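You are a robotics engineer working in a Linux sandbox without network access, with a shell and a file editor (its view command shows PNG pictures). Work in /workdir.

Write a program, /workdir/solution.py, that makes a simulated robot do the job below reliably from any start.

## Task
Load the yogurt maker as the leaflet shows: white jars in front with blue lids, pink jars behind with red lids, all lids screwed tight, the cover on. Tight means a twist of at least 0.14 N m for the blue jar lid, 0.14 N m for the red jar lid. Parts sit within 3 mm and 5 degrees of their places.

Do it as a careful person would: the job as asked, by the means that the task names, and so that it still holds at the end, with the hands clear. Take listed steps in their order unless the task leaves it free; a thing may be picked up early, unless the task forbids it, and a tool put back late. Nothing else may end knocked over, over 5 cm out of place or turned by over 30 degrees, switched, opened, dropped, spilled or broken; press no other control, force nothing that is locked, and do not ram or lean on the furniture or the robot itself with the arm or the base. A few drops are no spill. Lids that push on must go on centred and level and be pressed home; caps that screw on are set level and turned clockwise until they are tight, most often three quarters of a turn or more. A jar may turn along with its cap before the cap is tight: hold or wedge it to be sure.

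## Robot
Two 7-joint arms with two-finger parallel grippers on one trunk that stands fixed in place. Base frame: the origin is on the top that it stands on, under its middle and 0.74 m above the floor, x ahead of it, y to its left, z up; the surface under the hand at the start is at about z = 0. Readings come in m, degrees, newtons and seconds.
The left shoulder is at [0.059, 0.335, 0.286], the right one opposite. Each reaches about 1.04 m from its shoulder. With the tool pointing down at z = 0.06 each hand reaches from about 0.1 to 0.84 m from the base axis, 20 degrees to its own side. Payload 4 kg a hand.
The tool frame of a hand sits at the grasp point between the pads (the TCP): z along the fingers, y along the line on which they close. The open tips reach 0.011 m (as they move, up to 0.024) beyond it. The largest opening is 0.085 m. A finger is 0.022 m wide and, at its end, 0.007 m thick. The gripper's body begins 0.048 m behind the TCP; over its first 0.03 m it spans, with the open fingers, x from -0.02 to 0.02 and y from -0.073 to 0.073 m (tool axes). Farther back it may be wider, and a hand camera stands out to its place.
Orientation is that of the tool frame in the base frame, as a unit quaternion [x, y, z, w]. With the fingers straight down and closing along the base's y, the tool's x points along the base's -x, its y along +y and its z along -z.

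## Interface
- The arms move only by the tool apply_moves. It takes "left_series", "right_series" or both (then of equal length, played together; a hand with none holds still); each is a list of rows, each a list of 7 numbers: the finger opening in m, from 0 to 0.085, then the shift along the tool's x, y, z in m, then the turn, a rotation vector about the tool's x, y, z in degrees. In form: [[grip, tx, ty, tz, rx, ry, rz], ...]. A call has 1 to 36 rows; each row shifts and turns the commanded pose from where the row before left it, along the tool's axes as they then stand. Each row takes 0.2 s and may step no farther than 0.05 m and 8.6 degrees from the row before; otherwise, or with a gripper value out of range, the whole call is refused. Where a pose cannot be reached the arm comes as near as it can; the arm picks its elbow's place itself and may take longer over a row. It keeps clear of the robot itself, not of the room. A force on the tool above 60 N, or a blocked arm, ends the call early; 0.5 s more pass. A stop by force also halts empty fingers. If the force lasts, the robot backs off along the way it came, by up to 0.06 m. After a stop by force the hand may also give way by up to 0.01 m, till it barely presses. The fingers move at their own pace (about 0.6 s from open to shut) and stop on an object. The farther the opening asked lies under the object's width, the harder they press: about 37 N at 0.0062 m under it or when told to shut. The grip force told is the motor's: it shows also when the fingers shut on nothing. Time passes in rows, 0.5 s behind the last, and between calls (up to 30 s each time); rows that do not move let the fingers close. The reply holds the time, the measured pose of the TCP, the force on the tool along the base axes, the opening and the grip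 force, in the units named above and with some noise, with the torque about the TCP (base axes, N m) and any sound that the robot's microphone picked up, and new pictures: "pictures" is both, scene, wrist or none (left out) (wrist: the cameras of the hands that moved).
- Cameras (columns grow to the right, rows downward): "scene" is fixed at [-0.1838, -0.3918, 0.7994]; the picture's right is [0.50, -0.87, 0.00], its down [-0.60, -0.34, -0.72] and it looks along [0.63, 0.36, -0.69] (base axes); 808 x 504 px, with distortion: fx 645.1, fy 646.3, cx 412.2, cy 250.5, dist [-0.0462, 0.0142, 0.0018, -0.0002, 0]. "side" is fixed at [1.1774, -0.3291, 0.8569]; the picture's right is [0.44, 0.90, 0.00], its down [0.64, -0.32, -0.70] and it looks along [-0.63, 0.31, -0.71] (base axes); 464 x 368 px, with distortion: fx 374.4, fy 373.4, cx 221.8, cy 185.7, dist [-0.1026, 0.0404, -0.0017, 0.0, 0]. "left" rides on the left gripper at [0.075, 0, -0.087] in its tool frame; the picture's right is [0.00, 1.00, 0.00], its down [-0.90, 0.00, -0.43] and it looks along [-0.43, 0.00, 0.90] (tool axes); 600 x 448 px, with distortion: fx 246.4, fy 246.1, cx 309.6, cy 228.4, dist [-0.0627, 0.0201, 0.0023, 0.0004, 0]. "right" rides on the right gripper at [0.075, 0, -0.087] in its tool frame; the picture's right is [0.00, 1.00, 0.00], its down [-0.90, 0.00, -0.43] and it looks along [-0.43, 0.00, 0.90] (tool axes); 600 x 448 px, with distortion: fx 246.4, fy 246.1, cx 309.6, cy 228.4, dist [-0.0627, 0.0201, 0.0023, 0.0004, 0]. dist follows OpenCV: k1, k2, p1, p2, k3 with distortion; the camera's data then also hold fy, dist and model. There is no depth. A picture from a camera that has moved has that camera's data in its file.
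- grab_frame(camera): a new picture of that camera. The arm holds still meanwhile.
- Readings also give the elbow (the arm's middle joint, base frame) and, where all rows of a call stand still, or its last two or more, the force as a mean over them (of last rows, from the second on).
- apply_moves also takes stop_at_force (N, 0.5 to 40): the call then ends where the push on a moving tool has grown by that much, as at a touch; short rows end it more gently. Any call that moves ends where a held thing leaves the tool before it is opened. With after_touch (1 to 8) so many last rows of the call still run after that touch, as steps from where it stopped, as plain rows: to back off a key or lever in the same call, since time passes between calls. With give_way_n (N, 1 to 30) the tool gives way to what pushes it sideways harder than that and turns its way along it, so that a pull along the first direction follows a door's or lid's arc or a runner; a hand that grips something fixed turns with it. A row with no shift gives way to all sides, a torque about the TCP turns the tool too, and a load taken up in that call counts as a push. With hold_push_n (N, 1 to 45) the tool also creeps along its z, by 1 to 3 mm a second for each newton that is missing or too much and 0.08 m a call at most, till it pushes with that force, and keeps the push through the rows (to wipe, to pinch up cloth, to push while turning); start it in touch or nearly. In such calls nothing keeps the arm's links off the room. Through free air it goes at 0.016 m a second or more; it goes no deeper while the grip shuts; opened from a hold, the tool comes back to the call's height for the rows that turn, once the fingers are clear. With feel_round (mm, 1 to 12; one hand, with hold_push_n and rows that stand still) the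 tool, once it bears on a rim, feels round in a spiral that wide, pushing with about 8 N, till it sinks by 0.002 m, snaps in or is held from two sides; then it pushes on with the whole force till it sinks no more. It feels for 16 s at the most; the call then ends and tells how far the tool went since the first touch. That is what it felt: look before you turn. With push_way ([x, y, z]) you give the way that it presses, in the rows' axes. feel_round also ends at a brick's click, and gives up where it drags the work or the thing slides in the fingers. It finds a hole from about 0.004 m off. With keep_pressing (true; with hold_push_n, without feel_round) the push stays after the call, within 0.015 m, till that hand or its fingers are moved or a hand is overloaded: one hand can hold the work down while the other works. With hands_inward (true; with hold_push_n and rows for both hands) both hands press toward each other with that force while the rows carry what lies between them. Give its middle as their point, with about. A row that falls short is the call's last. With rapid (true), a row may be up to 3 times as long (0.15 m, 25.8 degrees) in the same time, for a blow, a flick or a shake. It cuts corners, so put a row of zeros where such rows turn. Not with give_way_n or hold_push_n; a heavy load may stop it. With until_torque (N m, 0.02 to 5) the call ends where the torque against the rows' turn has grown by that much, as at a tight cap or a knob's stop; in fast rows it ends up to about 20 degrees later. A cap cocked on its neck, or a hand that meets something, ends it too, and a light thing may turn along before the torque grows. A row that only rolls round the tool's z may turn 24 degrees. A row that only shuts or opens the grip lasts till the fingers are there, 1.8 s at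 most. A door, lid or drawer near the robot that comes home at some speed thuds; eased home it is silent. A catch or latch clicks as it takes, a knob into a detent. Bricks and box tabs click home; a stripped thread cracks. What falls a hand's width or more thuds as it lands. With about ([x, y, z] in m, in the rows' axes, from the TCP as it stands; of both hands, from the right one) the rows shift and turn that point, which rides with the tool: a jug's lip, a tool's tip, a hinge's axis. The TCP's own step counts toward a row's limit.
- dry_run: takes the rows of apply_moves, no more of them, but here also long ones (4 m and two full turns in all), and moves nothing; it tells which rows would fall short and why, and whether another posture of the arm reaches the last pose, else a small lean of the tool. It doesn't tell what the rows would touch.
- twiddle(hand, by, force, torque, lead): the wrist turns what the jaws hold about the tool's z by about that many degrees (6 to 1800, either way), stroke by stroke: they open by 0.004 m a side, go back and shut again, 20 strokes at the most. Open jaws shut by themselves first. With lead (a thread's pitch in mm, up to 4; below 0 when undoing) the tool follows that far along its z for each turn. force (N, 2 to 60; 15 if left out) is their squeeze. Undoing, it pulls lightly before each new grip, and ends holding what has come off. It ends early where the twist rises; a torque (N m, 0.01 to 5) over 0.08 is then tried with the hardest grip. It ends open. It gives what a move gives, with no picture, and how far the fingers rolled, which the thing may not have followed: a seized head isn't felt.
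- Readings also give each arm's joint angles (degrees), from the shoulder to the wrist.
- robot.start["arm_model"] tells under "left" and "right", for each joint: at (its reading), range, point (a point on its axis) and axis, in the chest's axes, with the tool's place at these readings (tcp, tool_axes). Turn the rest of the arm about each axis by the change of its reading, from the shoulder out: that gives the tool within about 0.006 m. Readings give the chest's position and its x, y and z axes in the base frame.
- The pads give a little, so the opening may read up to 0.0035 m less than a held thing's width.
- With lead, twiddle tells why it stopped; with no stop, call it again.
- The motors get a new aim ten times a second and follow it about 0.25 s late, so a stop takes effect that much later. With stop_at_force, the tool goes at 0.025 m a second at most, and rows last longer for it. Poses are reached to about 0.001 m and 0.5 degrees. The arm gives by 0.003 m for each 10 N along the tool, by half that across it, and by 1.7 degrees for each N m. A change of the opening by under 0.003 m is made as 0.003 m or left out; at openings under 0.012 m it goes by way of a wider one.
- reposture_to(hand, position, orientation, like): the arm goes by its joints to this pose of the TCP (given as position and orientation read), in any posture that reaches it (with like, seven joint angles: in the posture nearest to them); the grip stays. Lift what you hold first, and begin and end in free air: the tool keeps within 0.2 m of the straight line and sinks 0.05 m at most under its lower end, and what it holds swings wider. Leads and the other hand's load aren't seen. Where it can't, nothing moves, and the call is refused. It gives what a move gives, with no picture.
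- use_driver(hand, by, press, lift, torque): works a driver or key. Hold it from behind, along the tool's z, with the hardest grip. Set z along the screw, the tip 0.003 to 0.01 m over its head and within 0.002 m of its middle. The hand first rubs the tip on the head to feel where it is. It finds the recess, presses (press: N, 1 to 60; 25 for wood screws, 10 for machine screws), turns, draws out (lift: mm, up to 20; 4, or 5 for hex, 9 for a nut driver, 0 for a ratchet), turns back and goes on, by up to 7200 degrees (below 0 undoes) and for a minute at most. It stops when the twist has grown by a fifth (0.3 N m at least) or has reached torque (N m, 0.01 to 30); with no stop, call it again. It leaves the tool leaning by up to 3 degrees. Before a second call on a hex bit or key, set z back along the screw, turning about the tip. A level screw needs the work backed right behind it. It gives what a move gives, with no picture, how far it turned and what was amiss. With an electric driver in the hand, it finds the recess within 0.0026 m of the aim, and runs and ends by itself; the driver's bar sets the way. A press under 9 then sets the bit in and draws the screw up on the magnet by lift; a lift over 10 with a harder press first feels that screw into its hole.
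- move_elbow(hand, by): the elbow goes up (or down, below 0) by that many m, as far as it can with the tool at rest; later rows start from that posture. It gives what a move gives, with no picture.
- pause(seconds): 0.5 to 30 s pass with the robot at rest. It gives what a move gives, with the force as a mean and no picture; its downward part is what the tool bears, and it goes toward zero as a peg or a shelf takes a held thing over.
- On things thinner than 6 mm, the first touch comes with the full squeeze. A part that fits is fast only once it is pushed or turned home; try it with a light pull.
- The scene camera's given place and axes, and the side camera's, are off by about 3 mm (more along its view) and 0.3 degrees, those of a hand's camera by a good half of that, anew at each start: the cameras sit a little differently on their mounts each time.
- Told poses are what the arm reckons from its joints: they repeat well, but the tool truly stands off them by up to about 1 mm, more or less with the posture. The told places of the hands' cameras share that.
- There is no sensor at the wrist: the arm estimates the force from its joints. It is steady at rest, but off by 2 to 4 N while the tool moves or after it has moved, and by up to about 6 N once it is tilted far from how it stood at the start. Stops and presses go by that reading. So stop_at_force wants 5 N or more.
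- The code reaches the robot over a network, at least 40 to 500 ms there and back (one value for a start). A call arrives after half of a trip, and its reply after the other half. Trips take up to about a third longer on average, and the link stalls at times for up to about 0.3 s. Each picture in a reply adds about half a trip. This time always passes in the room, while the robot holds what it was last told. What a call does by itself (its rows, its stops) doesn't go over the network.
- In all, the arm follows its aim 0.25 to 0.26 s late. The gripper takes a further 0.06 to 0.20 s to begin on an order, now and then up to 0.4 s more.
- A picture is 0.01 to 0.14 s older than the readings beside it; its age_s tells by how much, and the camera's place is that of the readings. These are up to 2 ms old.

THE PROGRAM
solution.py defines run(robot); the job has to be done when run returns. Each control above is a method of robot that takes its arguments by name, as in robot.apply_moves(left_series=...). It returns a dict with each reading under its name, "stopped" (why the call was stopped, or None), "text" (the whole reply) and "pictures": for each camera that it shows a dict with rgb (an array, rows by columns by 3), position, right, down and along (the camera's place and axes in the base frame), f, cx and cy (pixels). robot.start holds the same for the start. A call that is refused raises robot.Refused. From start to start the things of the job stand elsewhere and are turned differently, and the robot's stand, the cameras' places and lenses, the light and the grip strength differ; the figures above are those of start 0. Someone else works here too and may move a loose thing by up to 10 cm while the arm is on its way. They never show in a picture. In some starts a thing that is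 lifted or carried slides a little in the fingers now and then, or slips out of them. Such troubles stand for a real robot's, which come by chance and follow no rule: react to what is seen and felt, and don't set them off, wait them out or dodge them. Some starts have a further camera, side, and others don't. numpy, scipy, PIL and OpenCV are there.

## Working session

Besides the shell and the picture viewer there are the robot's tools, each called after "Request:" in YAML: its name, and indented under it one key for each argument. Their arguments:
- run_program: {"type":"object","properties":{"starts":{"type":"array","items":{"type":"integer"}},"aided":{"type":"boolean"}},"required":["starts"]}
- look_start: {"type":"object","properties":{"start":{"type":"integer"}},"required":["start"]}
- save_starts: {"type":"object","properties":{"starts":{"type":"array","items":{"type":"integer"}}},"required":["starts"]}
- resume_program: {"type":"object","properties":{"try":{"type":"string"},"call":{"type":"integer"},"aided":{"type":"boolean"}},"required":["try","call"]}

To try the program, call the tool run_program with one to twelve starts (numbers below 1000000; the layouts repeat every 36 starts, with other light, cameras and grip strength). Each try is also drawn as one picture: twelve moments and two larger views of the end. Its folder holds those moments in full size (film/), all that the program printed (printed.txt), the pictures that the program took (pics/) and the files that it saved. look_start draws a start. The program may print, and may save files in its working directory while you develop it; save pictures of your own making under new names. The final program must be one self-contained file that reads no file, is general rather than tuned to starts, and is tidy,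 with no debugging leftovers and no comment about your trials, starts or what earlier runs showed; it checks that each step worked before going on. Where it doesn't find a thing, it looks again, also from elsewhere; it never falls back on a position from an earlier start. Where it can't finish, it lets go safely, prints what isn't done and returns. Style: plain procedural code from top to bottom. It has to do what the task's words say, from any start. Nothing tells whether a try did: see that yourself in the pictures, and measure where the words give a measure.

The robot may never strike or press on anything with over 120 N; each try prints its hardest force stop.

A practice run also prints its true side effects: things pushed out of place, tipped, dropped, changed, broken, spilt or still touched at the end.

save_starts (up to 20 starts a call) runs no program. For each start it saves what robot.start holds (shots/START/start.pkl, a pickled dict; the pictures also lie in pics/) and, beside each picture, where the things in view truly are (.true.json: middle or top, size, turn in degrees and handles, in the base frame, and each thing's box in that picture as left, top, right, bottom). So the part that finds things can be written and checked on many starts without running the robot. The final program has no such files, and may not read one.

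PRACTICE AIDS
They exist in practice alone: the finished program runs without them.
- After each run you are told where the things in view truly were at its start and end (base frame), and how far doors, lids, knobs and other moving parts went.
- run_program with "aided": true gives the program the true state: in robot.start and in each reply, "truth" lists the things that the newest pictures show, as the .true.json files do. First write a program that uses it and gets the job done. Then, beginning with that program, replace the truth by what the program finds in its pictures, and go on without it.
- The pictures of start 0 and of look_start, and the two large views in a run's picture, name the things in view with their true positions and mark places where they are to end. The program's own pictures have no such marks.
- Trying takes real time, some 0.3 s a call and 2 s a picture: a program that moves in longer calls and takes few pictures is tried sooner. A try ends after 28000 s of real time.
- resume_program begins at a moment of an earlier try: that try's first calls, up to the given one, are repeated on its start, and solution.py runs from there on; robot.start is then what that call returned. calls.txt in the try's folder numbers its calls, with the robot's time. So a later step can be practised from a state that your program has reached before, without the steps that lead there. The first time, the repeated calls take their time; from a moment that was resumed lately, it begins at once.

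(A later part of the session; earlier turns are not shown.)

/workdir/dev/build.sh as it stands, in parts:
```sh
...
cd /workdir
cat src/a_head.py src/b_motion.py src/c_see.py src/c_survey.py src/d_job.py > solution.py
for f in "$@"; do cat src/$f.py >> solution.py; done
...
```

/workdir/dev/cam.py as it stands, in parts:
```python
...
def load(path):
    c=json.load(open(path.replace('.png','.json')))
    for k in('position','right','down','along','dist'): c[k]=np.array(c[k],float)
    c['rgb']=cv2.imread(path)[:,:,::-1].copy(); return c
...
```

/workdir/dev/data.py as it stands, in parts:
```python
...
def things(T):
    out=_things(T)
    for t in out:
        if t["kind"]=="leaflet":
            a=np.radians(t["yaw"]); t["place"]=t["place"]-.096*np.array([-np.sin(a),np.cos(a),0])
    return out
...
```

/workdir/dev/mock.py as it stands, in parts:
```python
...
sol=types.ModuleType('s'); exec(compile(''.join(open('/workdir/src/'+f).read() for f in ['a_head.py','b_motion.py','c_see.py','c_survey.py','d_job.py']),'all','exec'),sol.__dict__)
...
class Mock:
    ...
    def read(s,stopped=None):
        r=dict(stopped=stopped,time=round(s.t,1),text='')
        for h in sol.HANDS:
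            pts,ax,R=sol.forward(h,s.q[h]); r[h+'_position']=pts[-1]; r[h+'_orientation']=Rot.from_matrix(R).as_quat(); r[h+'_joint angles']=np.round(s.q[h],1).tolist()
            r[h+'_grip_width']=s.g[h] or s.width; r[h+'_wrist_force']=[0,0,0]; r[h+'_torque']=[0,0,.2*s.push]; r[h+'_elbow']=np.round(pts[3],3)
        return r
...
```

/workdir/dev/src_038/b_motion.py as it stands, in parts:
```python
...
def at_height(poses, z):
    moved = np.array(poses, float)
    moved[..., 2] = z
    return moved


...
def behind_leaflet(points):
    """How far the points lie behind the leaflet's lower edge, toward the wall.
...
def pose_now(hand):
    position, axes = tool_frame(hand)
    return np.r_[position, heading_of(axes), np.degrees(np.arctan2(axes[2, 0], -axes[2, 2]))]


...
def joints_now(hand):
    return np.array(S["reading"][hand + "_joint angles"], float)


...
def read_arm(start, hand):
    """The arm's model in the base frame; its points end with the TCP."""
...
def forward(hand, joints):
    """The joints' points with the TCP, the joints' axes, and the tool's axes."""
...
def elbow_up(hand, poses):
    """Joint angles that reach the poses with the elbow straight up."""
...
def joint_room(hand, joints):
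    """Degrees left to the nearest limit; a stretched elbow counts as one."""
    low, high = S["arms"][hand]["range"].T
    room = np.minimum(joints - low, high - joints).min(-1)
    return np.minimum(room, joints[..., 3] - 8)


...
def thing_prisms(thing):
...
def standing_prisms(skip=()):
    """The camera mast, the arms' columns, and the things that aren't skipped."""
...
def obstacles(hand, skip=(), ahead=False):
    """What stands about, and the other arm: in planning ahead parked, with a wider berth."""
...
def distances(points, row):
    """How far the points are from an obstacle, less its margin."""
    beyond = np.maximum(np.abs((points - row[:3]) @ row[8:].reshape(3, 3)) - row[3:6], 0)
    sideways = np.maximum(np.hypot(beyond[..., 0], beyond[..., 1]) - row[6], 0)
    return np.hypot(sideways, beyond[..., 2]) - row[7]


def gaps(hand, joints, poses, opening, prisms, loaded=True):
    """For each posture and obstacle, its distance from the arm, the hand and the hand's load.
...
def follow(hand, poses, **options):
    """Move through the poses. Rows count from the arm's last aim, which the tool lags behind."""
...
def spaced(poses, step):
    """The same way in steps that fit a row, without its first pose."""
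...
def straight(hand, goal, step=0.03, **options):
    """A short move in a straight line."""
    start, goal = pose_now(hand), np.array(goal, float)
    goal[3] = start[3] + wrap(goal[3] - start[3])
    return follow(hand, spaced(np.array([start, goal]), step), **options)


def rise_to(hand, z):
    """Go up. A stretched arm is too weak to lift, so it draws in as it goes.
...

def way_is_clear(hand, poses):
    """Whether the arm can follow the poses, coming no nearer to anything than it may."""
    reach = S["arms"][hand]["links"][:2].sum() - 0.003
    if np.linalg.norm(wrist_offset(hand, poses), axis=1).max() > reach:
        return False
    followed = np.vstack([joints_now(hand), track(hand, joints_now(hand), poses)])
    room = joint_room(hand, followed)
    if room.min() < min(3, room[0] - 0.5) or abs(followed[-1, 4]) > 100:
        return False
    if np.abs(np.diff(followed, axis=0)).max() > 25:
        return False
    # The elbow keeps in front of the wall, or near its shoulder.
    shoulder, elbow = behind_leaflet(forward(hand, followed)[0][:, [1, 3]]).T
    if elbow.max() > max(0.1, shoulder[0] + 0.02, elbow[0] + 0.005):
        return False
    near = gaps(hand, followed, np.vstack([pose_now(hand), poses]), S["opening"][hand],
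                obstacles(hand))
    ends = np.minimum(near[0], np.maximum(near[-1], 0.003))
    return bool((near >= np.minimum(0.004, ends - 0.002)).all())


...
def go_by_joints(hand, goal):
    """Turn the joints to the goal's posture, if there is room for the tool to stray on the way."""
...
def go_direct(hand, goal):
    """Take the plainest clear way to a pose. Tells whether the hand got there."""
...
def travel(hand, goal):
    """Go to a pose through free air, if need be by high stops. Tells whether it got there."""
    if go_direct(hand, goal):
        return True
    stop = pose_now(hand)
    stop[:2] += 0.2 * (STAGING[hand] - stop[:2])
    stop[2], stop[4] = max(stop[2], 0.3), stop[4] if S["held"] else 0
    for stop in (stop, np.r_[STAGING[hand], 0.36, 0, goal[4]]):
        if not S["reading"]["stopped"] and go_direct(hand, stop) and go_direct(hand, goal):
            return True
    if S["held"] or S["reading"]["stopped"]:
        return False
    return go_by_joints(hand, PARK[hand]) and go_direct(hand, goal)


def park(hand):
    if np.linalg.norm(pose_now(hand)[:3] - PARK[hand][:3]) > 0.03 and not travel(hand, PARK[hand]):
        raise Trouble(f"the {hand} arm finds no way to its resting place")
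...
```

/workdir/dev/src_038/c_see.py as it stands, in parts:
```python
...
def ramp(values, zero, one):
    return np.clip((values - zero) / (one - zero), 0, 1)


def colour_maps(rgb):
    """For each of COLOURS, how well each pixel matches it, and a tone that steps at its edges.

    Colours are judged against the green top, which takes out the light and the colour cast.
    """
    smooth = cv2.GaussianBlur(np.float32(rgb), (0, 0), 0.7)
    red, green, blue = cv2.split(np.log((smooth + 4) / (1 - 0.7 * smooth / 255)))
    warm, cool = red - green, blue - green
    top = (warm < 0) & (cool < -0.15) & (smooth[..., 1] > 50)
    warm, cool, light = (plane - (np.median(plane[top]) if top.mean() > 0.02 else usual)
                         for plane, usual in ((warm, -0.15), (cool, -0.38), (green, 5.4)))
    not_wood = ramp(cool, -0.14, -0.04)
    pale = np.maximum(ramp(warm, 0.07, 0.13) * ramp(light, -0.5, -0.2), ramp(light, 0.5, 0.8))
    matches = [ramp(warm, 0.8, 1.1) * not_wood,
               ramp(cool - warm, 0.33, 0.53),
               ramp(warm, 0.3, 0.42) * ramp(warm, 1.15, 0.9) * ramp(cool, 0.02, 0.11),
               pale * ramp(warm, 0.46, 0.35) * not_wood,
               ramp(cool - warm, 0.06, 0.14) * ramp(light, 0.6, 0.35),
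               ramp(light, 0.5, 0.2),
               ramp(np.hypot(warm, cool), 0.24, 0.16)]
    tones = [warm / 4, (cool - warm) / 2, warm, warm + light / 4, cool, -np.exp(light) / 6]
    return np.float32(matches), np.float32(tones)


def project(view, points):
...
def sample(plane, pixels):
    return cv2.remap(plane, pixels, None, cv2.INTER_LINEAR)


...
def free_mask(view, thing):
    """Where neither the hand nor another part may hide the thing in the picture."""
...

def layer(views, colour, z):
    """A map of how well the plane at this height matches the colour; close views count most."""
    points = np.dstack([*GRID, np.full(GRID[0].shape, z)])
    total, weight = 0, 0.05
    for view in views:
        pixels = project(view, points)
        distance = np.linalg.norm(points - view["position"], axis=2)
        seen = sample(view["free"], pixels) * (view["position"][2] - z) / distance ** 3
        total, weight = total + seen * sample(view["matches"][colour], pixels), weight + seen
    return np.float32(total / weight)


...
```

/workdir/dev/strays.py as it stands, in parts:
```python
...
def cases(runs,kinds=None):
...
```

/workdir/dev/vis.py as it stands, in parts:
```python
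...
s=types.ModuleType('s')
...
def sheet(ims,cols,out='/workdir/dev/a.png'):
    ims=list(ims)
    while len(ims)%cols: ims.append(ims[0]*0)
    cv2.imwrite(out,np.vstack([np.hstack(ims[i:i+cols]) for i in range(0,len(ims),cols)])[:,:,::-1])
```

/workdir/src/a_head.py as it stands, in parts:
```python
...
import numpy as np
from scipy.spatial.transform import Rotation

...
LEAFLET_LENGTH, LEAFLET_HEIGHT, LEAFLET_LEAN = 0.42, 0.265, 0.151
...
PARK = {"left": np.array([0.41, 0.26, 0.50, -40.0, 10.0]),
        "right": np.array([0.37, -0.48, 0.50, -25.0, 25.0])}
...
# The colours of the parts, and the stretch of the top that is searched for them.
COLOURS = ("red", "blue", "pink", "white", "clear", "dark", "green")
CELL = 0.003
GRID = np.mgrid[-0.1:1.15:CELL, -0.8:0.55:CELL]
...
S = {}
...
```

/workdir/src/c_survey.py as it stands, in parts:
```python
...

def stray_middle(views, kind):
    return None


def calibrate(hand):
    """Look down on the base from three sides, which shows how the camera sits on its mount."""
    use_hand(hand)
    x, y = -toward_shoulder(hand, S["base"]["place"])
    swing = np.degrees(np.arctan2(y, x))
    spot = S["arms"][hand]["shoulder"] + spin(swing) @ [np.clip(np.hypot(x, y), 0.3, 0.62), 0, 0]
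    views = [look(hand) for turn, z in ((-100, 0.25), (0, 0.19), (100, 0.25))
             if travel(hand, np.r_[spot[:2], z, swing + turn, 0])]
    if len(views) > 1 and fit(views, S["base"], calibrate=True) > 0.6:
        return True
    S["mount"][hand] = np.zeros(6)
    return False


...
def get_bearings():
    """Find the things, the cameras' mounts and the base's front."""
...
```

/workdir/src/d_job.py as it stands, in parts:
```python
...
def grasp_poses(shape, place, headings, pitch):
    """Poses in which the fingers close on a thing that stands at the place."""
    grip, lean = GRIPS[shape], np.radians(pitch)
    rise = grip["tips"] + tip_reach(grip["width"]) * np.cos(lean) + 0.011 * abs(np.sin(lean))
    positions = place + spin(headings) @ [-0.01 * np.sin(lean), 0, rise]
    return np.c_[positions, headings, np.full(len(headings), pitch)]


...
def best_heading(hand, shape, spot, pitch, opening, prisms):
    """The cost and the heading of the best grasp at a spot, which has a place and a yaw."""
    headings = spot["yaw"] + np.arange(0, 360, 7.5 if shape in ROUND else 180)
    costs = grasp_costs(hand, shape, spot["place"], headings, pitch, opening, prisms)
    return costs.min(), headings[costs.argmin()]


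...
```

View /workdir/dev/a.png

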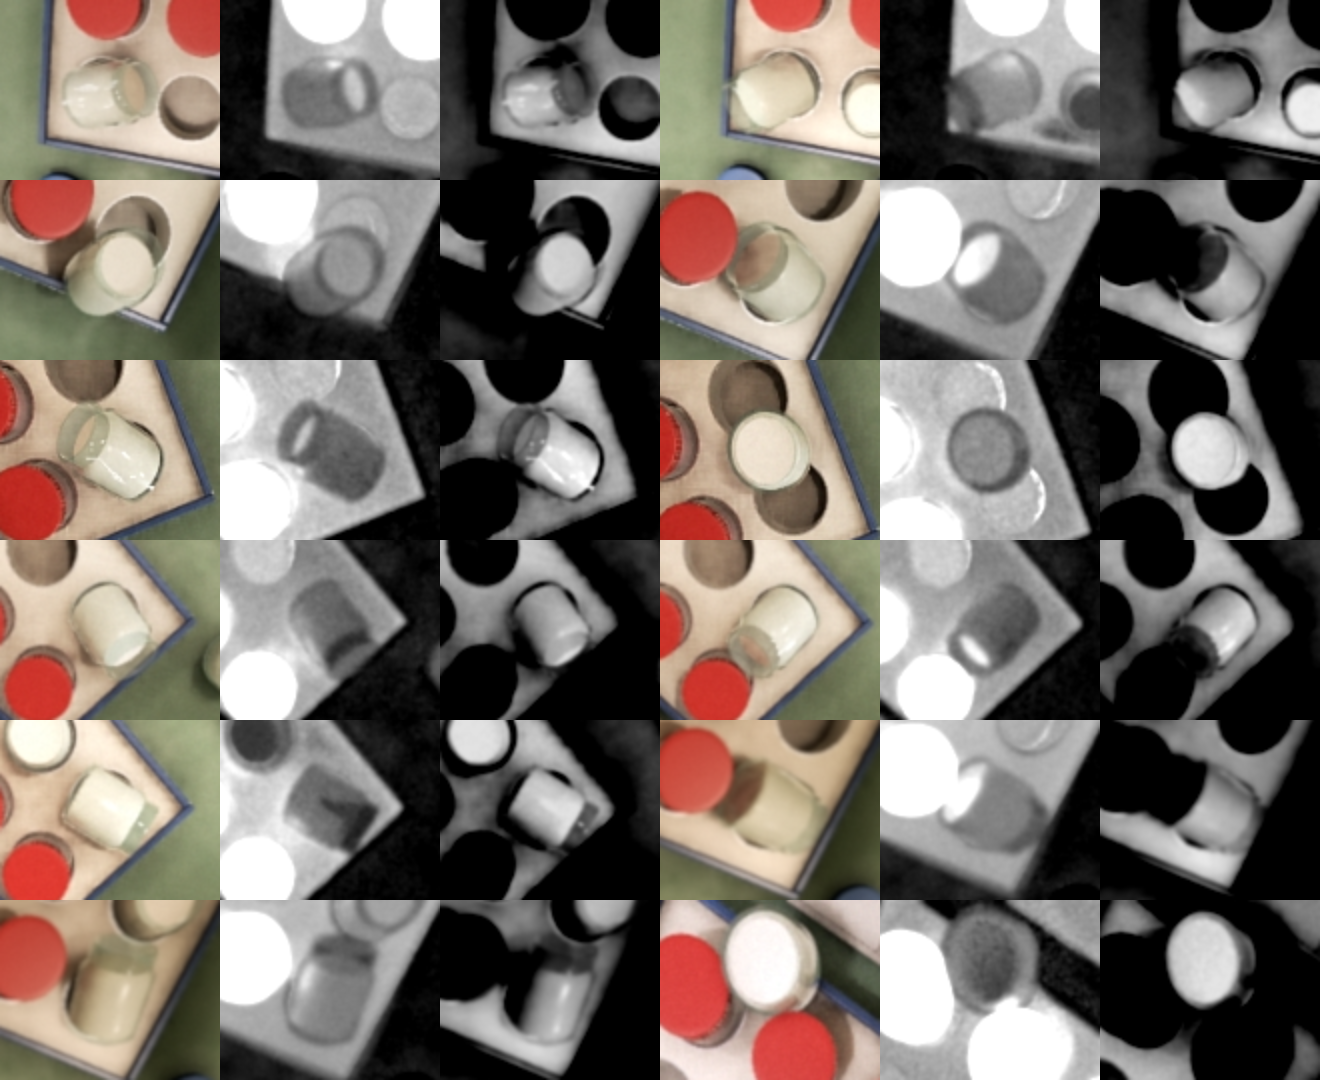

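```bash
cd /workdir; python3 - <<'EOF'
import re
p='src/c_see.py'; t=open(p).read()
t=t.replace('''               ramp(np.hypot(warm, cool), 0.24, 0.16)]
''','''               ramp(np.hypot(warm, cool), 0.24, 0.16)]
    # White yogurt behind its glass is a little less warm than the other white things.
    usual = np.median(warm[matches[3] >= 0.9 * matches[3].max()])
    matches.append(matches[3] * ramp(usual - warm, 0, 0.06))
''')
open(p,'w').write(t)
p='src/a_head.py'; t=open(p).read()
t=t.replace('"dark", "green")','"dark", "green", "cream")')
open(p,'w').write(t)
p='src/c_survey.py'; t=open(p).read()
t=t.replace('''def stray_middle(views, kind):
    return None
''','''def stray_middle(views, kind):
    """The middle of a part that lies anyhow: the free space where the views agree on its colour."""
    colour = COLOURS.index(kind.split()[0].replace("white", "cream"))
    views = [dict(view, free=free_mask(view, S["base"])) for view in views]
    heights = np.arange(0.008, 0.12, 2 * CELL)
    points = np.stack(np.broadcast_arrays(*GRID, heights[:, None, None]), -1)
    scores = np.array([layer(views, colour, z, 8) for z in heights])
    for row in standing_prisms():
        scores[distances(points, row) <= 0] = 0
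    scores = gaussian_filter(scores, (1, 3, 3))
    best = points.reshape(-1, 3)[scores.argmax()]
    S["score"] = scores.max()
    if scores.max() < 0.3:
        return None
    return points[(scores > 0.8 * scores.max()) & (np.abs(points - best).max(-1) < 0.04)].mean(0)
''')
t=t.replace('def layer(views, colour, z):','def layer(views, colour, z, doubt=0.05):').replace("total, weight = 0, 0.05","total, weight = 0, doubt")
open(p,'w').write(t)
p='src/a_head.py'; t=open(p).read()
t=t.replace('from scipy.spatial','from scipy.ndimage import gaussian_filter\nfrom scipy.spatial')
open(p,'w').write(t)
EOF
cat > dev/t27.py <<'EOF'
import sys; sys.path.insert(0,'/workdir/dev')
from strays import *
for name,kind,c,tilt,V in cases([r for a in sys.argv[1:] for r in sorted(glob.glob('/workdir/runs/'+a))]):
    t=time.time(); m=s.stray_middle(V,kind)
    print(name[9:],kind,'z%.3f'%c[2],tilt,'s%.2f'%S['score'],None if m is None else np.int32(np.round((m-c)*1e3)),flush=True)
print(time.time()-t)
EOF
(timeout 560 python3 dev/t27.py '039_start10*' '039_start7[24]' > dev/o1.txt 2>&1 &  timeout 560 python3 dev/t27.py '039_start76' '039_start8*' > dev/o2.txt 2>&1; wait); cat dev/o1.txt dev/o2.txt | sort -k2,3 -s
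```

```text
                     ~~~~~~~~~~~~~~^^^^^^^^
                     ~~~~~~~~~~~~~~^^^^^^^^
  File "/workdir/dev/t27.py", line 4, in <module>
  File "/workdir/dev/t27.py", line 4, in <module>
  File "all", line 937, in stray_middle
  File "all", line 937, in stray_middle
Traceback (most recent call last):
Traceback (most recent call last):
TypeError: layer() takes 3 positional arguments but 4 were given
TypeError: layer() takes 3 positional arguments but 4 were given
    t=time.time(); m=s.stray_middle(V,kind)
    t=time.time(); m=s.stray_middle(V,kind)
```

```bash
cd /workdir; grep -n "def layer" src/*.py; wc -l src/c_see.py src/c_survey.py; sed -i 's/def layer(views, colour, z):/def layer(views, colour, z, doubt=0.05):/; s/total, weight = 0, 0.05/total, weight = 0, doubt/' src/c_see.py
(timeout 560 python3 dev/t27.py '039_start10*' '039_start7[24]' > dev/o1.txt 2>&1 &  timeout 560 python3 dev/t27.py '039_start76' '039_start8*' > dev/o2.txt 2>&1; wait); cat dev/o1.txt dev/o2.txt | sort -k2,3 -s
```

```text
src/c_see.py:262:def layer(views, colour, z):
  291 src/c_see.py
  151 src/c_survey.py
  442 total
6.359400033950806
5.90298056602478
101:867 blue lid z0.061 180 s0.79 [ 5  1 15]
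74:912 blue lid z0.073 89 s0.55 [ 1  0 18]
76:965 blue lid z0.066 151 s0.74 [-3  0 14]
82:1016 blue lid z0.060 16 s0.79 [ 2 -1 18]
82:1131 blue lid z0.076 66 s0.66 [-2 -6  0]
101:97 pink jar z0.066 43 s0.67 [68  9  4]
101:209 pink jar z0.066 46 s0.76 [13  1 10]
107:90 pink jar z0.066 33 s0.84 [-5 -4 12]
107:206 pink jar z0.079 1 s0.83 [-2 -2  5]
72:93 pink jar z0.067 78 s0.82 [-5  5 15]
72:251 pink jar z0.087 0 s0.80 [2 0 0]
74:94 pink jar z0.066 51 s0.85 [ 0  6 10]
74:223 pink jar z0.079 77 s0.85 [-3 -8  5]
76:94 pink jar z0.066 52 s0.84 [-6  1 13]
76:254 pink jar z0.079 0 s0.86 [0 3 4]
82:194 pink jar z0.079 0 s0.79 [ 2 -3  4]
86:88 pink jar z0.087 0 s0.80 [ 2 -4 -2]
86:198 pink jar z0.066 47 s0.80 [-3 -6 15]
89:87 pink jar z0.079 0 s0.83 [-1  0  3]
89:192 pink jar z0.079 0 s0.81 [1 1 3]
101:302 red lid z0.061 0 s0.73 [10  1 12]
101:421 red lid z0.053 1 s0.79 [ 4  4 18]
107:300 red lid z0.060 15 s0.79 [-5  2 19]
107:417 red lid z0.028 112 s0.39 [ 0 -4  8]
72:345 red lid z0.059 15 s0.83 [-3  1 16]
72:393 red lid z0.056 15 s0.83 [-4  1 19]
72:509 red lid z0.041 32 s0.83 [-2  1 32]
72:558 red lid z0.037 27 s0.83 [-3  1 36]
74:386 red lid z0.059 12 s0.83 [-4  0 17]
74:502 red lid z0.058 9 s0.81 [ 0  1 17]
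76:349 red lid z0.059 13 s0.85 [-1  1 17]
76:462 red lid z0.053 0 s0.83 [-4  1 22]
82:286 red lid z0.053 1 s0.82 [ 2  0 22]
82:420 red lid z0.044 56 s0.76 [ 0 -3 28]
86:354 red lid z0.053 180 s0.82 [ 2 -1 18]
89:287 red lid z0.055 13 s0.79 [ 2  5 16]
89:401 red lid z0.053 0 s0.82 [ 2  2 20]
101:603 white jar z0.066 62 s0.56 [  32 -287   32]
101:773 white jar z0.066 50 s0.59 [  42 -303   32]
74:602 white jar z0.084 15 s0.67 [213 480  16]
74:692 white jar z0.066 50 s0.67 [126 523  34]
76:558 white jar z0.066 53 s0.78 [-10  -6  20]
76:653 white jar z0.079 0 s0.50 [-214  449   11]
82:521 white jar z0.066 53 s0.70 [-5 -7 13]
82:661 white jar z0.066 50 s0.73 [ -3 -17  16]
82:835 white jar z0.067 80 s0.76 [ 3 -5 16]
86:504 white jar z0.068 104 s0.69 [-8 -3 14]
86:721 white jar z0.067 69 s0.74 [-10   0  11]
89:499 white jar z0.086 13 s0.50 [-140 -280    4]
```

```bash
cd /workdir; cat > dev/t28.py <<'EOF'
import sys; sys.path.insert(0,'/workdir/dev')
from strays import *
for name,kind,c,tilt,V in cases(['/workdir/runs/039_start101'],['pink jar']):
    V=sorted(V,key=lambda v:-(v['position'][2]-c[2])/np.linalg.norm(v['position']-c)**3*float(s.sample(v['free'],s.project(v,c[None,None]))[0,0]))[:6]
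    ims=[]
    for v in V:
        uv=np.int32(s.project(v,c)); x0,y0=np.clip(uv[0]-100,0,400),np.clip(uv[1]-70,0,308)
        g=lambda a:np.uint8(np.dstack([np.clip(a,0,1)]*3)*255)
        ims+=[a[y0:y0+140,x0:x0+200] for a in (v['rgb'],g(v['matches'][2]))]
    sheet(ims,6); break
EOF
python3 dev/t28.py
```

```text
(no output)
```

View /workdir/dev/a.png

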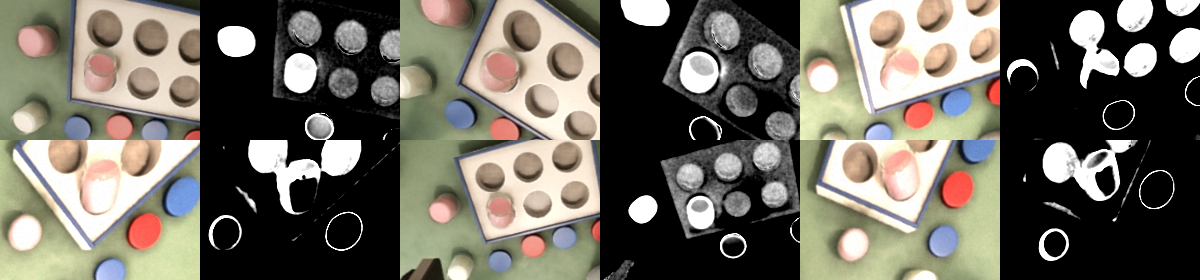

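```bash
cd /workdir; python3 - <<'EOF'
p='src/c_survey.py'; t=open(p).read()
a=t.index('def stray_middle'); b=t.index('def calibrate')
t=t[:a]+'''def stray_middle(views, kind):
    """Where a part lies on other things: the free space in which the views agree on its colour."""
    colour = COLOURS.index(kind.split()[0].replace("white", "cream"))
    views = [dict(view, free=free_mask(view, S["base"])) for view in views]
    heights = np.arange(0.008, 0.12, 2 * CELL)
    points = np.stack(np.broadcast_arrays(*GRID, heights[:, None, None]), -1)
    scores = np.array([layer(views, colour, z, 8) for z in heights])
    scores[distances(points, thing_prisms(S["base"])[0]) > 0.07] /= 2
    scores[behind_leaflet(points) > LEAFLET_LEAN / 2] = 0
    for row in standing_prisms():
        scores[distances(points, row) <= 0] = 0
    scores = gaussian_filter(scores, (1, 3, 3))
    S["score"] = scores.max()
    if scores.max() < 0.3:
        return None
    near = np.abs(points - points.reshape(-1, 3)[scores.argmax()]).max(-1) < 0.04
    return points[near & (scores > 0.8 * scores.max())].mean(0)


'''+t[b:]
open(p,'w').write(t)
EOF
(timeout 560 python3 dev/t27.py '039_start10*' '039_start7[24]' > dev/o1.txt 2>&1 &  timeout 560 python3 dev/t27.py '039_start76' '039_start8*' > dev/o2.txt 2>&1; wait); cat dev/o1.txt dev/o2.txt | grep white; tail -12 runs/039_start82/events.txt | cut -c1-170; cat dev/showlog.py | head -20
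```

```text
101:603 white jar z0.066 62 s0.54 [-6 11 21]
101:773 white jar z0.066 50 s0.49 [  46 -269   12]
74:602 white jar z0.084 15 s0.57 [-17   7  -5]
74:692 white jar z0.066 50 s0.66 [-16  -3  13]
76:558 white jar z0.066 53 s0.78 [-10  -6  20]
76:653 white jar z0.079 0 s0.44 [-12  -9   1]
82:521 white jar z0.066 53 s0.70 [-5 -7 13]
82:661 white jar z0.066 50 s0.73 [ -3 -17  16]
82:835 white jar z0.067 80 s0.76 [ 3 -5 16]
86:504 white jar z0.068 104 s0.69 [-8 -3 14]
86:721 white jar z0.067 69 s0.74 [-10   0  11]
89:499 white jar z0.086 13 s0.41 [-2  3 13]
[1152 t2288] no travel right [ 0.32 -0.25  0.4  10.    0.  ]
[1152 t2288] no travel right [  0.45  -0.35   0.4  -15.    35.  ]
[1152 t2288] no travel right [  0.37  -0.48   0.5  -25.    25.  ]
[1158 t2303] search 3 []
[1158 t2303] no travel right [ 4.52e-01 -4.20e-02  1.28e-01  9.00e+01  0.00e+00]
[1158 t2303] PICK False blue lid right 90 0 0.0848 
[1158 t2303] no travel right [ 0.32 -0.25  0.4  10.    0.  ]
[1158 t2303] no travel right [  0.45  -0.35   0.4  -15.    35.  ]
[1158 t2303] no travel right [  0.37  -0.48   0.5  -25.    25.  ]
[1164 t2316] search 3 []
[1164 t2316] no travel right [  0.37  -0.48   0.5  -25.    25.  ]
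[1164 t2316] no travel right [  0.37  -0.48   0.5  -25.    25.  ]
import sys,pickle,numpy as np
from scipy.spatial.transform import Rotation as Rot
L=pickle.load(open(sys.argv[1]+'/log.pkl','rb'))['log']
a,b=int(sys.argv[2]),int(sys.argv[3]); watch=sys.argv[4] if len(sys.argv)>4 else None
for i in range(a,min(b+1,len(L))):
    e=L[i]; r=e['reply']; k=e['args']
    h='left' if 'left_series' in k else 'right' if 'right_series' in k else k.get('hand') or k.get('camera')
    s=f"{i} {e['name'][:6]} {h}"
    if h and h+'_position' in r:
        R=Rot.from_quat(r[h+'_orientation']).as_matrix()
        rows=k.get(h+'_series',[[0]])
        s+=f" n{len(rows)} g{rows[0][0]} t{r['time']:.1f} p{np.round(r[h+'_position'],4).tolist()} h{np.degrees(np.arctan2(R[0,1],-R[1,1])):.1f} pi{np.degrees(np.arctan2(R[2,0],-R[2,2])):.1f} ro{np.degrees(np.arcsin(R[2,1])):.1f} F{r[h+'_wrist_force']} T{r[h+'_torque']} w{r[h+'_grip_width']} {({a:b for a,b in k.items() if 'series' not in a and a not in('position','orientation','like','hand')}) or ''} {(r['stopped'] or '')[:70]}"
    if watch and r.get('truth') and r['cams']:
        s+=' '+str([(t['centre'],t['yaw'],t['tilt']) for t in r['truth'] if watch in t['name']])
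    print(s)
```

```bash
cd /workdir; grep -n -A8 "1131 " runs/039_start82/events.txt | cut -c1-150 | head -24; python3 dev/showlog.py runs/039_start82 1132 1152 | cut -c1-190; python3 - <<'EOF'
import pickle
L=pickle.load(open('/workdir/runs/039_start82/log.pkl','rb'))['log']
for i in range(1134,1153):
    r=L[i]['reply']
    if 'right_joint angles' in r and ('right' in str(L[i]['args'].keys()) or L[i]['args'].get('hand')=='right'): print(i,r['right_joint angles'])
EOF
```

```text
232:[1131 t2234] search 12 ['blue lid']
233:[1131 t2234] STRAY blue lid None
234:[1131 t2234] TRUE blue lid [0.442, 0.016, 0.076] 66 err None
235-[1137 t2256] PICK True blue lid stray right 90 45 0.0156 
236-[1141 t2270] lower False foot -0.0135 0.0152 [0.3, 1.9, -0.7]
237-[1145 t2277] no travel right [ 0.32 -0.25  0.4  10.    0.  ]
238-[1145 t2277] no travel right [  0.45  -0.35   0.4  -15.    35.  ]
239-[1145 t2277] no travel right [  0.37  -0.48   0.5  -25.    25.  ]
240-[1152 t2288] search 3 []
241-[1152 t2288] no travel right [ 4.52e-01 -4.10e-02  1.28e-01  9.00e+01  0.00e+00]
242-[1152 t2288] PICK False blue lid right 90 0 0.0848 
1132 repost right n1 g0 t2244.1 p[0.3697, -0.4792, 0.5] h-25.1 pi24.9 ro-0.1 F[-1.0, 1.3, 0.4] T[-0.33, -0.12, 0.17] w0.0853  
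1133 apply_ right n17 g0.085 t2248.2 p[0.4418, 0.0085, 0.1601] h90.1 pi45.0 ro-0.0 F[-1.6, 0.0, -1.1] T[0.1, -0.43, -0.22] w0.0853  
1134 apply_ right n4 g0.085 t2249.6 p[0.4425, 0.0081, 0.1474] h89.9 pi44.9 ro-0.0 F[-1.0, 1.8, 1.1] T[-0.27, -0.32, -0.08] w0.0853 {'stop_at_force': 6} 
1135 apply_ right n14 g0.085 t2253.1 p[0.4422, 0.0085, 0.0951] h89.9 pi44.9 ro-0.0 F[-2.5, 1.4, 0.6] T[-0.25, -0.39, -0.2] w0.0853 {'stop_at_force': 6} 
1136 apply_ right n2 g0.0 t2254.7 p[0.4455, -0.0004, 0.1014] h89.0 pi45.2 ro0.4 F[-3.3, -17.9, 16.7] T[0.21, -0.34, -0.28] w0.0156  
1137 apply_ right n3 g0.0 t2256.0 p[0.4428, 0.0082, 0.1535] h89.8 pi44.9 ro-0.2 F[-1.5, 1.5, -0.5] T[-0.05, -0.23, -0.31] w0.0156  
1138 apply_ right n19 g0.0 t2260.5 p[0.4303, -0.098, 0.1679] h0.0 pi44.8 ro0.0 F[0.4, 1.9, 0.3] T[-0.27, 0.08, -0.15] w0.0156  
1139 apply_ right n1 g0.0 t2261.3 p[0.4299, -0.0976, 0.1676] h-0.0 pi44.7 ro0.1 F[-0.3, 1.9, -0.2] T[-0.26, -0.14, -0.18] w0.0156  
1140 apply_ right n36 g0.0 t2268.4 p[0.431, -0.0972, 0.0498] h0.0 pi45.0 ro-0.1 F[-0.5, 1.3, 0.8] T[-0.19, 0.01, 0.07] w0.0152 {'stop_at_force': 6} stopped in row 32 (right hand): the force 
1141 apply_ right n6 g0.0 t2269.6 p[0.4306, -0.0974, 0.0497] h0.0 pi45.0 ro-0.1 F[0.3, 1.9, -0.7] T[-0.27, -0.18, 0.0] w0.0152 {'stop_at_force': 6} stopped in row 2 (right hand): the force o
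1142 apply_ right n2 g0.085 t2271.2 p[0.4306, -0.0974, 0.0496] h0.0 pi45.0 ro-0.1 F[0.6, 2.3, -1.3] T[-0.3, -0.19, -0.03] w0.0848  
1143 apply_ right n6 g0.085 t2273.2 p[0.4308, -0.0965, 0.1676] h0.0 pi45.0 ro-0.1 F[0.5, 2.0, -0.1] T[-0.38, -0.12, -0.1] w0.0848  
1144 move_e right n1 g0 t2275.1 p[0.4309, -0.0969, 0.1674] h0.0 pi45.0 ro-0.1 F[0.0, 2.6, -0.3] T[-0.45, -0.15, -0.08] w0.0848 {'by': 0.4} 
1145 repost right n1 g0 t2277.4 p[0.4313, -0.0965, 0.1679] h0.1 pi45.2 ro0.0 F[0.3, 2.7, -0.4] T[-0.39, -0.13, -0.28] w0.0848  
1146 apply_ left n6 g0.085 t2281.0 p[0.3016, 0.0805, 0.4008] h-45.0 pi0.1 ro-0.0 F[0.2, -0.5, -0.9] T[0.06, -0.09, -0.02] w0.0853  
1147 grab_f left
1148 repost left n1 g0 t2283.8 p[0.3021, 0.0806, 0.4009] h-45.0 pi0.1 ro-0.0 F[-0.3, -1.4, 0.3] T[0.2, -0.14, -0.02] w0.0853  
1149 apply_ left n6 g0.085 t2285.7 p[0.4799, 0.0797, 0.3997] h-25.3 pi34.9 ro0.0 F[-0.6, 0.7, -1.5] T[-0.2, -0.19, -0.14] w0.0853  
1150 grab_f left
1151 apply_ left n6 g0.085 t2287.8 p[0.4091, 0.2593, 0.5001] h-39.8 pi10.3 ro0.2 F[-1.7, -1.1, -0.6] T[0.05, -0.24, 0.06] w0.0853  
1152 grab_f left
1134 [-0.6, 37.2, -25.4, 113.7, -61.7, 31.2, 125.7]
1135 [-3.3, 45.8, -30.1, 115.0, -68.0, 23.5, 137.3]
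1136 [-5.0, 45.0, -30.4, 115.7, -68.4, 23.9, 138.1]
1137 [-0.8, 36.5, -25.7, 113.2, -60.2, 31.8, 123.5]
1138 [100.5, 31.5, 60.2, 137.0, -57.0, -8.0, 6.6]
1139 [100.8, 31.7, 60.7, 136.9, -56.8, -7.6, 6.4]
1140 [74.2, 47.3, 23.8, 139.4, -39.2, -34.8, -22.7]
1141 [74.2, 47.3, 23.8, 139.4, -39.3, -34.8, -22.7]
1142 [74.2, 47.3, 23.8, 139.4, -39.3, -34.8, -22.7]
1143 [99.4, 31.0, 58.3, 136.9, -59.1, -9.4, 8.5]
1144 [83.7, 24.3, 34.9, 136.5, -76.6, -22.4, 26.5]
1145 [57.0, 22.0, 0.3, 135.5, -81.3, -36.7, 32.2]
```

```bash
cd /workdir; cat dev/mock.py
```

```text
"""Kinematic stand-in for the robot: checks the planning on all layouts (optionally with things moved)."""
import sys,pickle,time,io,contextlib,types,copy,os; sys.path.insert(0,'/workdir/dev')
os.environ['OMP_NUM_THREADS']='1'; os.environ['OPENBLAS_NUM_THREADS']='1'
import numpy as np
from scipy.spatial.transform import Rotation as Rot
from survey import truth
from data import things
sol=types.ModuleType('s'); exec(compile(''.join(open('/workdir/src/'+f).read() for f in ['a_head.py','b_motion.py','c_see.py','c_survey.py','d_job.py']),'all','exec'),sol.__dict__)
S=sol.S
def pose_of(p,R): return np.r_[p,sol.heading_of(R),np.degrees(np.arctan2(R[2,0],-R[2,2]))]
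class Mock:
    class Refused(Exception): pass
    def __init__(s,n,seed):
        s.start=pickle.load(open(f'/workdir/shots/{n}/start.pkl','rb')); s.T=things(truth(n)); s.seed=seed
        s.q={h:np.array(s.start[h+'_joint angles']) for h in sol.HANDS}; s.g={h:.085 for h in sol.HANDS}; s.t=0; s.calls=0; s.pics=0; s.rep=0; s.el=0; s.roll=0; s.width=.054; s.notes=[]; s.push=0
    def read(s,stopped=None):
        r=dict(stopped=stopped,time=round(s.t,1),text='')
        for h in sol.HANDS:
            pts,ax,R=sol.forward(h,s.q[h]); r[h+'_position']=pts[-1]; r[h+'_orientation']=Rot.from_matrix(R).as_quat(); r[h+'_joint angles']=np.round(s.q[h],1).tolist()
            r[h+'_grip_width']=s.g[h] or s.width; r[h+'_wrist_force']=[0,0,0]; r[h+'_torque']=[0,0,.2*s.push]; r[h+'_elbow']=np.round(pts[3],3)
        return r
    def apply_moves(s,left_series=None,right_series=None,**k):
        s.calls+=1; s.push='hold_push_n' in k
        for h,rows in(('left',left_series),('right',right_series)):
            if not rows: continue
            assert 1<=len(rows)<=36
            pts,ax,R=sol.forward(h,s.q[h]); p=pts[-1]
            for row in rows:
                row=np.array(row); s.g[h]=row[0]
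                assert np.linalg.norm(row[1:4])<=.05 and (np.linalg.norm(row[4:])<=8.6 or (not row[1:6].any() and abs(row[6])<=24)),row
                p=p+R@row[1:4]; R=R@Rot.from_rotvec(row[4:],degrees=True).as_matrix(); stop=None
                floor=.0775-min(s.roll,450)/450*.005+.014+sol.tip_reach(row[0])
                if 'stop_at_force' in k and row[0] in(.036,0) and not S['held'] and .09<p[2]<floor: p[2]=floor; stop='touch'
                s.q[h]=sol.track(h,s.q[h],pose_of(p,R)[None])[0]
                pts=sol.forward(h,s.q[h])[0]
                if sol.joint_room(h,s.q[h])<0 or np.linalg.norm(pts[-1]-p)>.003: s.notes.append('LIMIT %s %s %s'%(h,np.round(s.q[h]),np.round(p,3)))
                s.eb=max(getattr(s,'eb',-1),pts[3][1]) if s.calls>1 else -1; s.t+=max(.2,np.linalg.norm(row[1:4])/.025*('stop_at_force' in k))
                if 'hold_push_n' in k: s.roll+=row[6]
                if stop: s.t+=.8; return s.read(stop)
        s.t+=.8; return s.read()
    def reposture_to(s,hand,position,orientation,like):
        pose=pose_of(position,Rot.from_quat(orientation).as_matrix())
        s.q[hand]=sol.track(hand,np.array(like),np.array([pose,pose]))[-1]; s.t+=2; s.rep+=1; s.calls+=1; return s.read()
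    def move_elbow(s,hand,by):
        pose=sol.pose_now(hand); up=sol.elbow_up(hand,pose); s.el+=1; s.calls+=1; s.t+=2
        for _ in range(30):
            hinges=sol.forward(hand,np.array([s.q[hand],up]))[1][:,3]
            if hinges[0]@hinges[1]>np.cos(np.radians(24)): break
            s.q[hand]=sol.track(hand,s.q[hand]+.1*(up-s.q[hand]),np.array([pose,pose]))[-1]
        return s.read()
def look(hand): S['robot'].pics+=1; return {}
def search(views):
    m=S['robot']
    for t in S['things']:
        if 'endwise' in t['kind']: t['lay']=t['yaw']+90; m.plans.append('END')
        t['kind']=' '.join(t['kind'].split()[:2]); t.pop('awry',0)
    if not S['things']:
        S['things']=m.T; S['base']=sol.found('base')[0]
        if m.seed:
            rng=np.random.default_rng(m.seed)
            for t in m.T:
                if sol.shape_of(t) in('jar','lid') and rng.random()<.5:
                    for _ in range(20):
                        a=rng.uniform(0,6.3); p=t['place']+rng.uniform(.04,.1)*np.array([np.cos(a),np.sin(a),0])
                        if min(sol.distances(p+[0,0,.01],r) for r in sol.standing_prisms([t]))>.047: t['place']=p; break
    elif not os.environ.get('FLIP') and not os.environ.get('LIE'): m.notes.append('resurvey')
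    return []
def bare(views):
    P=np.dstack([*sol.GRID,0*sol.GRID[0]])[::13,::13].reshape(-1,3); lf=sol.found('leaflet')[0]; y=(P-lf['place'])@sol.spin(lf['yaw'])[:,1]
    P=P[(y>-.55)&(y<-.1)&(P[:,0]>0)&(P[:,0]<.9)&(P[:,1]>-.75)&(P[:,1]<.5)]
    d=np.min([sol.distances(P+[0,0,.01],r) for r in sol.standing_prisms()],0)
    return [dict(place=p,yaw=0.) for p in P[d>.05] if sol.has_room(p)]
sol.bare_spots=bare
sol.look=look; sol.search=search; sol.confirm=lambda *a:True; sol.fit=lambda *a,**k:1.0; sol.read_wall=lambda v,side:-side
_travel=sol.travel; _pick=sol.pick; _choose=sol.choose_grasp
def travel(hand,goal):
    ok=_travel(hand,goal)
    if not ok: S['robot'].notes.append('no way %s %s->%s'%(hand,np.round(sol.pose_now(hand),2),np.round(goal,2)))
    if not ok and os.environ.get('WHY'): why(hand,goal)
    return ok
def why(hand,goal):
    s=sol; P=lambda *a:print(*a,file=sys.stderr)
    P('WHY',hand,'from',np.round(s.pose_now(hand),3),np.round(s.joints_now(hand)),'to',np.round(goal,3),np.round(s.elbow_up(hand,goal)))
    for k,w in enumerate(s.ways(hand,goal)):
        if k not in (0,1,2,3,8,10,16): continue
        q=np.vstack([s.joints_now(hand),s.track(hand,s.joints_now(hand),w)]); room=s.joint_room(hand,q); ob=s.obstacles(hand)
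        near=s.gaps(hand,q,np.vstack([s.pose_now(hand),w]),S['opening'][hand],ob); bad=near-np.minimum(.004,near[0]-.002); i,j=np.unravel_index(bad.argmin(),bad.shape)
        c=s.forward(hand,q)[0]; e=(c[:,3]-c[:,1])@s.spin(s.found('leaflet')[0]['yaw'])[:,1]
        P('   ',k,'reach %.3f'%np.linalg.norm(s.wrist_offset(hand,w),axis=1).max(),'room %.0f@%d/%d'%(room.min(),room.argmin(),len(w)),np.round(q[room.argmin()]),'end',np.round(q[-1]),'elbow %.3f..%.3f max %.3f'%(e[0],e[-1],e.max()),'gap %.3f@%d ob%d'%(near[i,j],i,j),np.round(ob[j][:3],2))
def pick(hand,thing,heading,pitch,*a):
    S['want']=thing if a else None
    m=S['robot']; m.width=sol.GRIPS[sol.shape_of(thing)]['width']; os.environ.get('PLANS') and m.plans.append('%s%d:%.0f'%(hand[0],pitch,m.costs.get(id(thing),0))); return _pick(hand,thing,heading,pitch,*a)
def choose(thing,*a):
    r=_choose(thing,*a); S['robot'].costs[id(thing)]=r[0]; return r
_screw=sol.run_down
def screw(*a): S['robot'].roll=0; return _screw(*a)
sol.run_down=screw
def upturned(v,t):
    return bool(os.environ.get('FLIP')) and t.get('lay',1) is not None
sol.is_upturned=upturned
def toppled(v,t):
    if not os.environ.get('LIE') or t.get('lay',1) is None or t is not S.get('want'): return False
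    t.setdefault('lay',np.random.default_rng(int(abs(t['place'][0])*1e5)+int(os.environ['LIE'])).uniform(0,360)); t.update(kind=t['kind']+' lying',yaw=t['lay']); return True
sol.has_toppled=toppled
_move=sol.move; _turn=sol.turn_up; _room=sol.make_room
def move(thing,spots):
    p=thing['place']; r=_move(thing,spots); S['robot'].plans.append('<%s %d>'%(r and '%.2f%s%d'%(np.linalg.norm(r['place']-p),r.get('hand','R')[0],r['yaw']),len(spots))); return r
def turn(thing):
    p=thing['place']; _turn(thing)
    if np.linalg.norm(thing['place']-p)>.01: thing['lay']=None; thing['place']=thing['place']*[1,1,0]
sol.move=move; sol.turn_up=turn
sol.travel=travel; sol.pick=pick; sol.choose_grasp=choose
def one(a):
    n,seed=a; m=Mock(n,seed); m.plans=[]; m.costs={}; t=time.time(); out=io.StringIO()
    with contextlib.redirect_stdout(out): sol.run(m)
    return ' '.join(map(str,[n,'cpu %.0f sim %.0f rep %d el %d ey %.3f'%(time.time()-t,m.t,m.rep,m.el,m.eb),' '.join(m.plans),m.notes[:3] or '',out.getvalue().strip()]))
if __name__=='__main__':
    from multiprocessing import Pool
    seed=int(os.environ.get('SEED',0)); starts=[int(a) for a in sys.argv[1:]] or range(36)
    for o in Pool(2).imap(one,[(n,seed and seed*100+n) for n in starts]): print(o,flush=True)
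```

```bash
cd /workdir; python3 - <<'EOF'
p='src/b_motion.py'; t=open(p).read()
t=t.replace('''def way_is_clear(hand, poses):
''','''def way_is_clear(hand, poses, forearm_roll=100):
''').replace("abs(followed[-1, 4]) > 100:","abs(followed[-1, 4]) > forearm_roll:")
t=t.replace('''    if S["held"] or S["reading"]["stopped"]:
        return False
    return go_by_joints(hand, PARK[hand]) and go_direct(hand, goal)
''','''    if S["held"] or S["reading"]["stopped"]:
        return False
    up = spaced(np.array([pose_now(hand), at_height(pose_now(hand), 0.35)]), 0.04)
    if pose_now(hand)[2] < 0.3 and way_is_clear(hand, up, 170):
        follow(hand, up)
    return go_by_joints(hand, PARK[hand]) and go_direct(hand, goal)
''')
open(p,'w').write(t)
EOF
cat > dev/t29.py <<'EOF'
import sys; sys.path.insert(0,'/workdir/dev')
from mock import *
def one(n):
    m=Mock(n,0); m.plans=[]; m.costs={}
    S.clear(); H=sol.HANDS
    S.update(robot=m, reading=m.start, things=[], held=None, working=None, missed=[], base=dict(yaw=0.0), arms={h: sol.read_arm(m.start,h) for h in H}, opening={h:.085 for h in H}, lag={h:np.zeros(6) for h in H}, mount={h:np.zeros(6) for h in H})
    sol.get_bearings(); rng=np.random.default_rng(n); out=[]; N=0; noway=0
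    for k in range(40):
        h=H[k%2]
        for g in H: m.q[g]=sol.elbow_up(g,sol.PARK[g])
        S['reading']=m.read(); pitch=rng.choice(sol.PITCHES); ok=True
        for j in range(2):
            for _ in range(30):
                spot=S['bare'][rng.integers(len(S['bare']))]
                cost,hd=sol.best_heading(h,'stray',dict(spot,yaw=rng.uniform(0,360)),pitch,.085,sol.obstacles(h,ahead=True))
                if cost<6: break
            else: ok=False; break
            pose=sol.grasp_poses('stray',spot['place'],[hd],pitch)[0]
            if not _tr(h,pose+[0,0,.104,0,0]): noway+=1; break
            sol.straight(h,pose); sol.rise_to(h,pose[2]+.104)
        if not ok: continue
        N+=1
        if not _tr(h,sol.PARK[h]): out.append((h[0],np.round(sol.pose_now(h),2).tolist(),np.int32(sol.joints_now(h)).tolist()))
    return n,N,noway,out,[x for x in m.notes if 'LIMIT' in x][:2]
import mock; _tr=mock._travel
from multiprocessing import Pool
for o in Pool(2).imap(one,[10,1,29,14,30,12]): print(o,flush=True)
EOF
time timeout 550 python3 dev/t29.py | cut -c1-700
```

```text
(10, 40, 1, [('r', [0.81, -0.09, 0.35, 41.29, 54.26], [15, 38, 14, 67, 118, -41, -109])], ['LIMIT right [ -7.  57. -27.  78.  72.  -8. -38.] [ 0.829 -0.103  0.142]', 'LIMIT right [-18.  65. -54.  78.  52.  11.  -1.] [ 0.829 -0.103  0.159]'])
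(1, 40, 0, [('r', [0.75, -0.3, 0.35, 36.66, 54.99], [-8, 30, 8, 82, 113, -48, -89])], ['LIMIT left [ 40.  35. -33. 105.  72.  10. -56.] [ 0.308 -0.246  0.186]', 'LIMIT right [ 12.  32.  21. 130. -31.  52. 178.] [ 0.255 -0.257  0.083]'])
(29, 38, 0, [('r', [0.36, 0.22, 0.16, -42.39, 30.0], [73, 61, 0, 39, 26, 93, -117])], ['LIMIT right [  9.  32. -39. 124. -88. -10. 109.] [0.404 0.015 0.109]'])
(14, 38, 1, [('l', [0.25, -0.48, 0.35, -76.73, 55.28], [57, 47, -45, 63, -114, -31, 139])], [])
(30, 39, 0, [('r', [0.17, 0.13, 0.35, 102.27, 45.01], [55, 1, -1, 114, 129, -41, -101])], ['LIMIT right [  47.   38.  -11.  120. -124.    9.  152.] [0.289 0.131 0.057]', 'LIMIT left [ -6.  39.  29. 128. -49.  55. 178.] [0.33  0.336 0.057]'])
(12, 40, 0, [('l', [0.56, -0.21, 0.35, -86.84, 55.0], [36, 38, 12, 67, 113, -58, -92]), ('r', [0.56, -0.3, 0.35, 33.35, 55.0], [-23, 6, -2, 118, 107, -43, -75])], ['LIMIT left [ 57.  43. -20.  93.  87.   6. -74.] [ 0.281 -0.355  0.16 ]', 'LIMIT right [  25.   43.  -35.  124.   56.   60. -177.] [ 0.328 -0.21   0.057]'])
real	0m17.827s
user	0m33.302s
sys	0m0.116s
```

```bash
cd /workdir; python3 - <<'EOF'
t=open('dev/t29.py').read()
t=t.replace("        if not _tr(h,sol.PARK[h]): out.append((h[0],np.round(sol.pose_now(h),2).tolist(),np.int32(sol.joints_now(h)).tolist()))","""        if not _tr(h,sol.PARK[h]):
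            out.append((h[0],np.round(sol.pose_now(h),2).tolist(),np.int32(sol.joints_now(h)).tolist()))
            for goal in (sol.PARK[h],np.r_[sol.pose_now(h)[:4],0]):
                P=np.linspace(sol.joints_now(h),sol.elbow_up(h,goal),15); way=sol.forward(h,P)[0][:,-1]; stray=np.linalg.norm(way-np.linspace(way[0],way[-1],15),axis=1)
                G=sol.gaps(h,P,None,.085,sol.obstacles(h)); bad=G-.015-stray[:,None]/2; i,j=np.unravel_index(bad.argmin(),bad.shape)
                out.append('stray %.2f gap %.2f ob%d room %d'%(stray[i],G[i,j],j,sol.joint_room(h,P[-1])))""").replace(",[x for x in m.notes if 'LIMIT' in x][:2]","")
open('dev/t29.py','w').write(t)
EOF
time timeout 550 python3 dev/t29.py | cut -c1-700
```

```text
(10, 40, 1, [('r', [0.81, -0.09, 0.35, 41.29, 54.26], [15, 38, 14, 67, 118, -41, -109]), 'stray 0.37 gap 0.08 ob4 room 36', 'stray 0.34 gap 0.07 ob4 room -8'])
(1, 40, 0, [('r', [0.75, -0.3, 0.35, 36.66, 54.99], [-8, 30, 8, 82, 113, -48, -89]), 'stray 0.33 gap 0.09 ob4 room 36', 'stray 0.37 gap 0.07 ob4 room -8'])
(29, 38, 0, [('r', [0.36, 0.22, 0.16, -42.39, 30.0], [73, 61, 0, 39, 26, 93, -117]), 'stray 0.14 gap -0.06 ob28 room 36', 'stray 0.01 gap -0.06 ob28 room 41'])
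(14, 38, 1, [('l', [0.25, -0.48, 0.35, -76.73, 55.28], [57, 47, -45, 63, -114, -31, 139]), 'stray 0.29 gap -0.01 ob27 room 17', 'stray 0.29 gap -0.01 ob28 room -8'])
(30, 39, 0, [('r', [0.17, 0.13, 0.35, 102.27, 45.01], [55, 1, -1, 114, 129, -41, -101]), 'stray 0.28 gap 0.00 ob28 room 36', 'stray 0.31 gap -0.01 ob27 room 29'])
(12, 40, 0, [('l', [0.56, -0.21, 0.35, -86.84, 55.0], [36, 38, 12, 67, 113, -58, -92]), 'stray 0.41 gap 0.08 ob3 room 17', 'stray 0.38 gap 0.07 ob3 room -8', ('r', [0.56, -0.3, 0.35, 33.35, 55.0], [-23, 6, -2, 118, 107, -43, -75]), 'stray 0.28 gap 0.09 ob4 room 36', 'stray 0.29 gap 0.08 ob4 room 27'])
real	0m17.519s
user	0m33.289s
sys	0m0.073s
```

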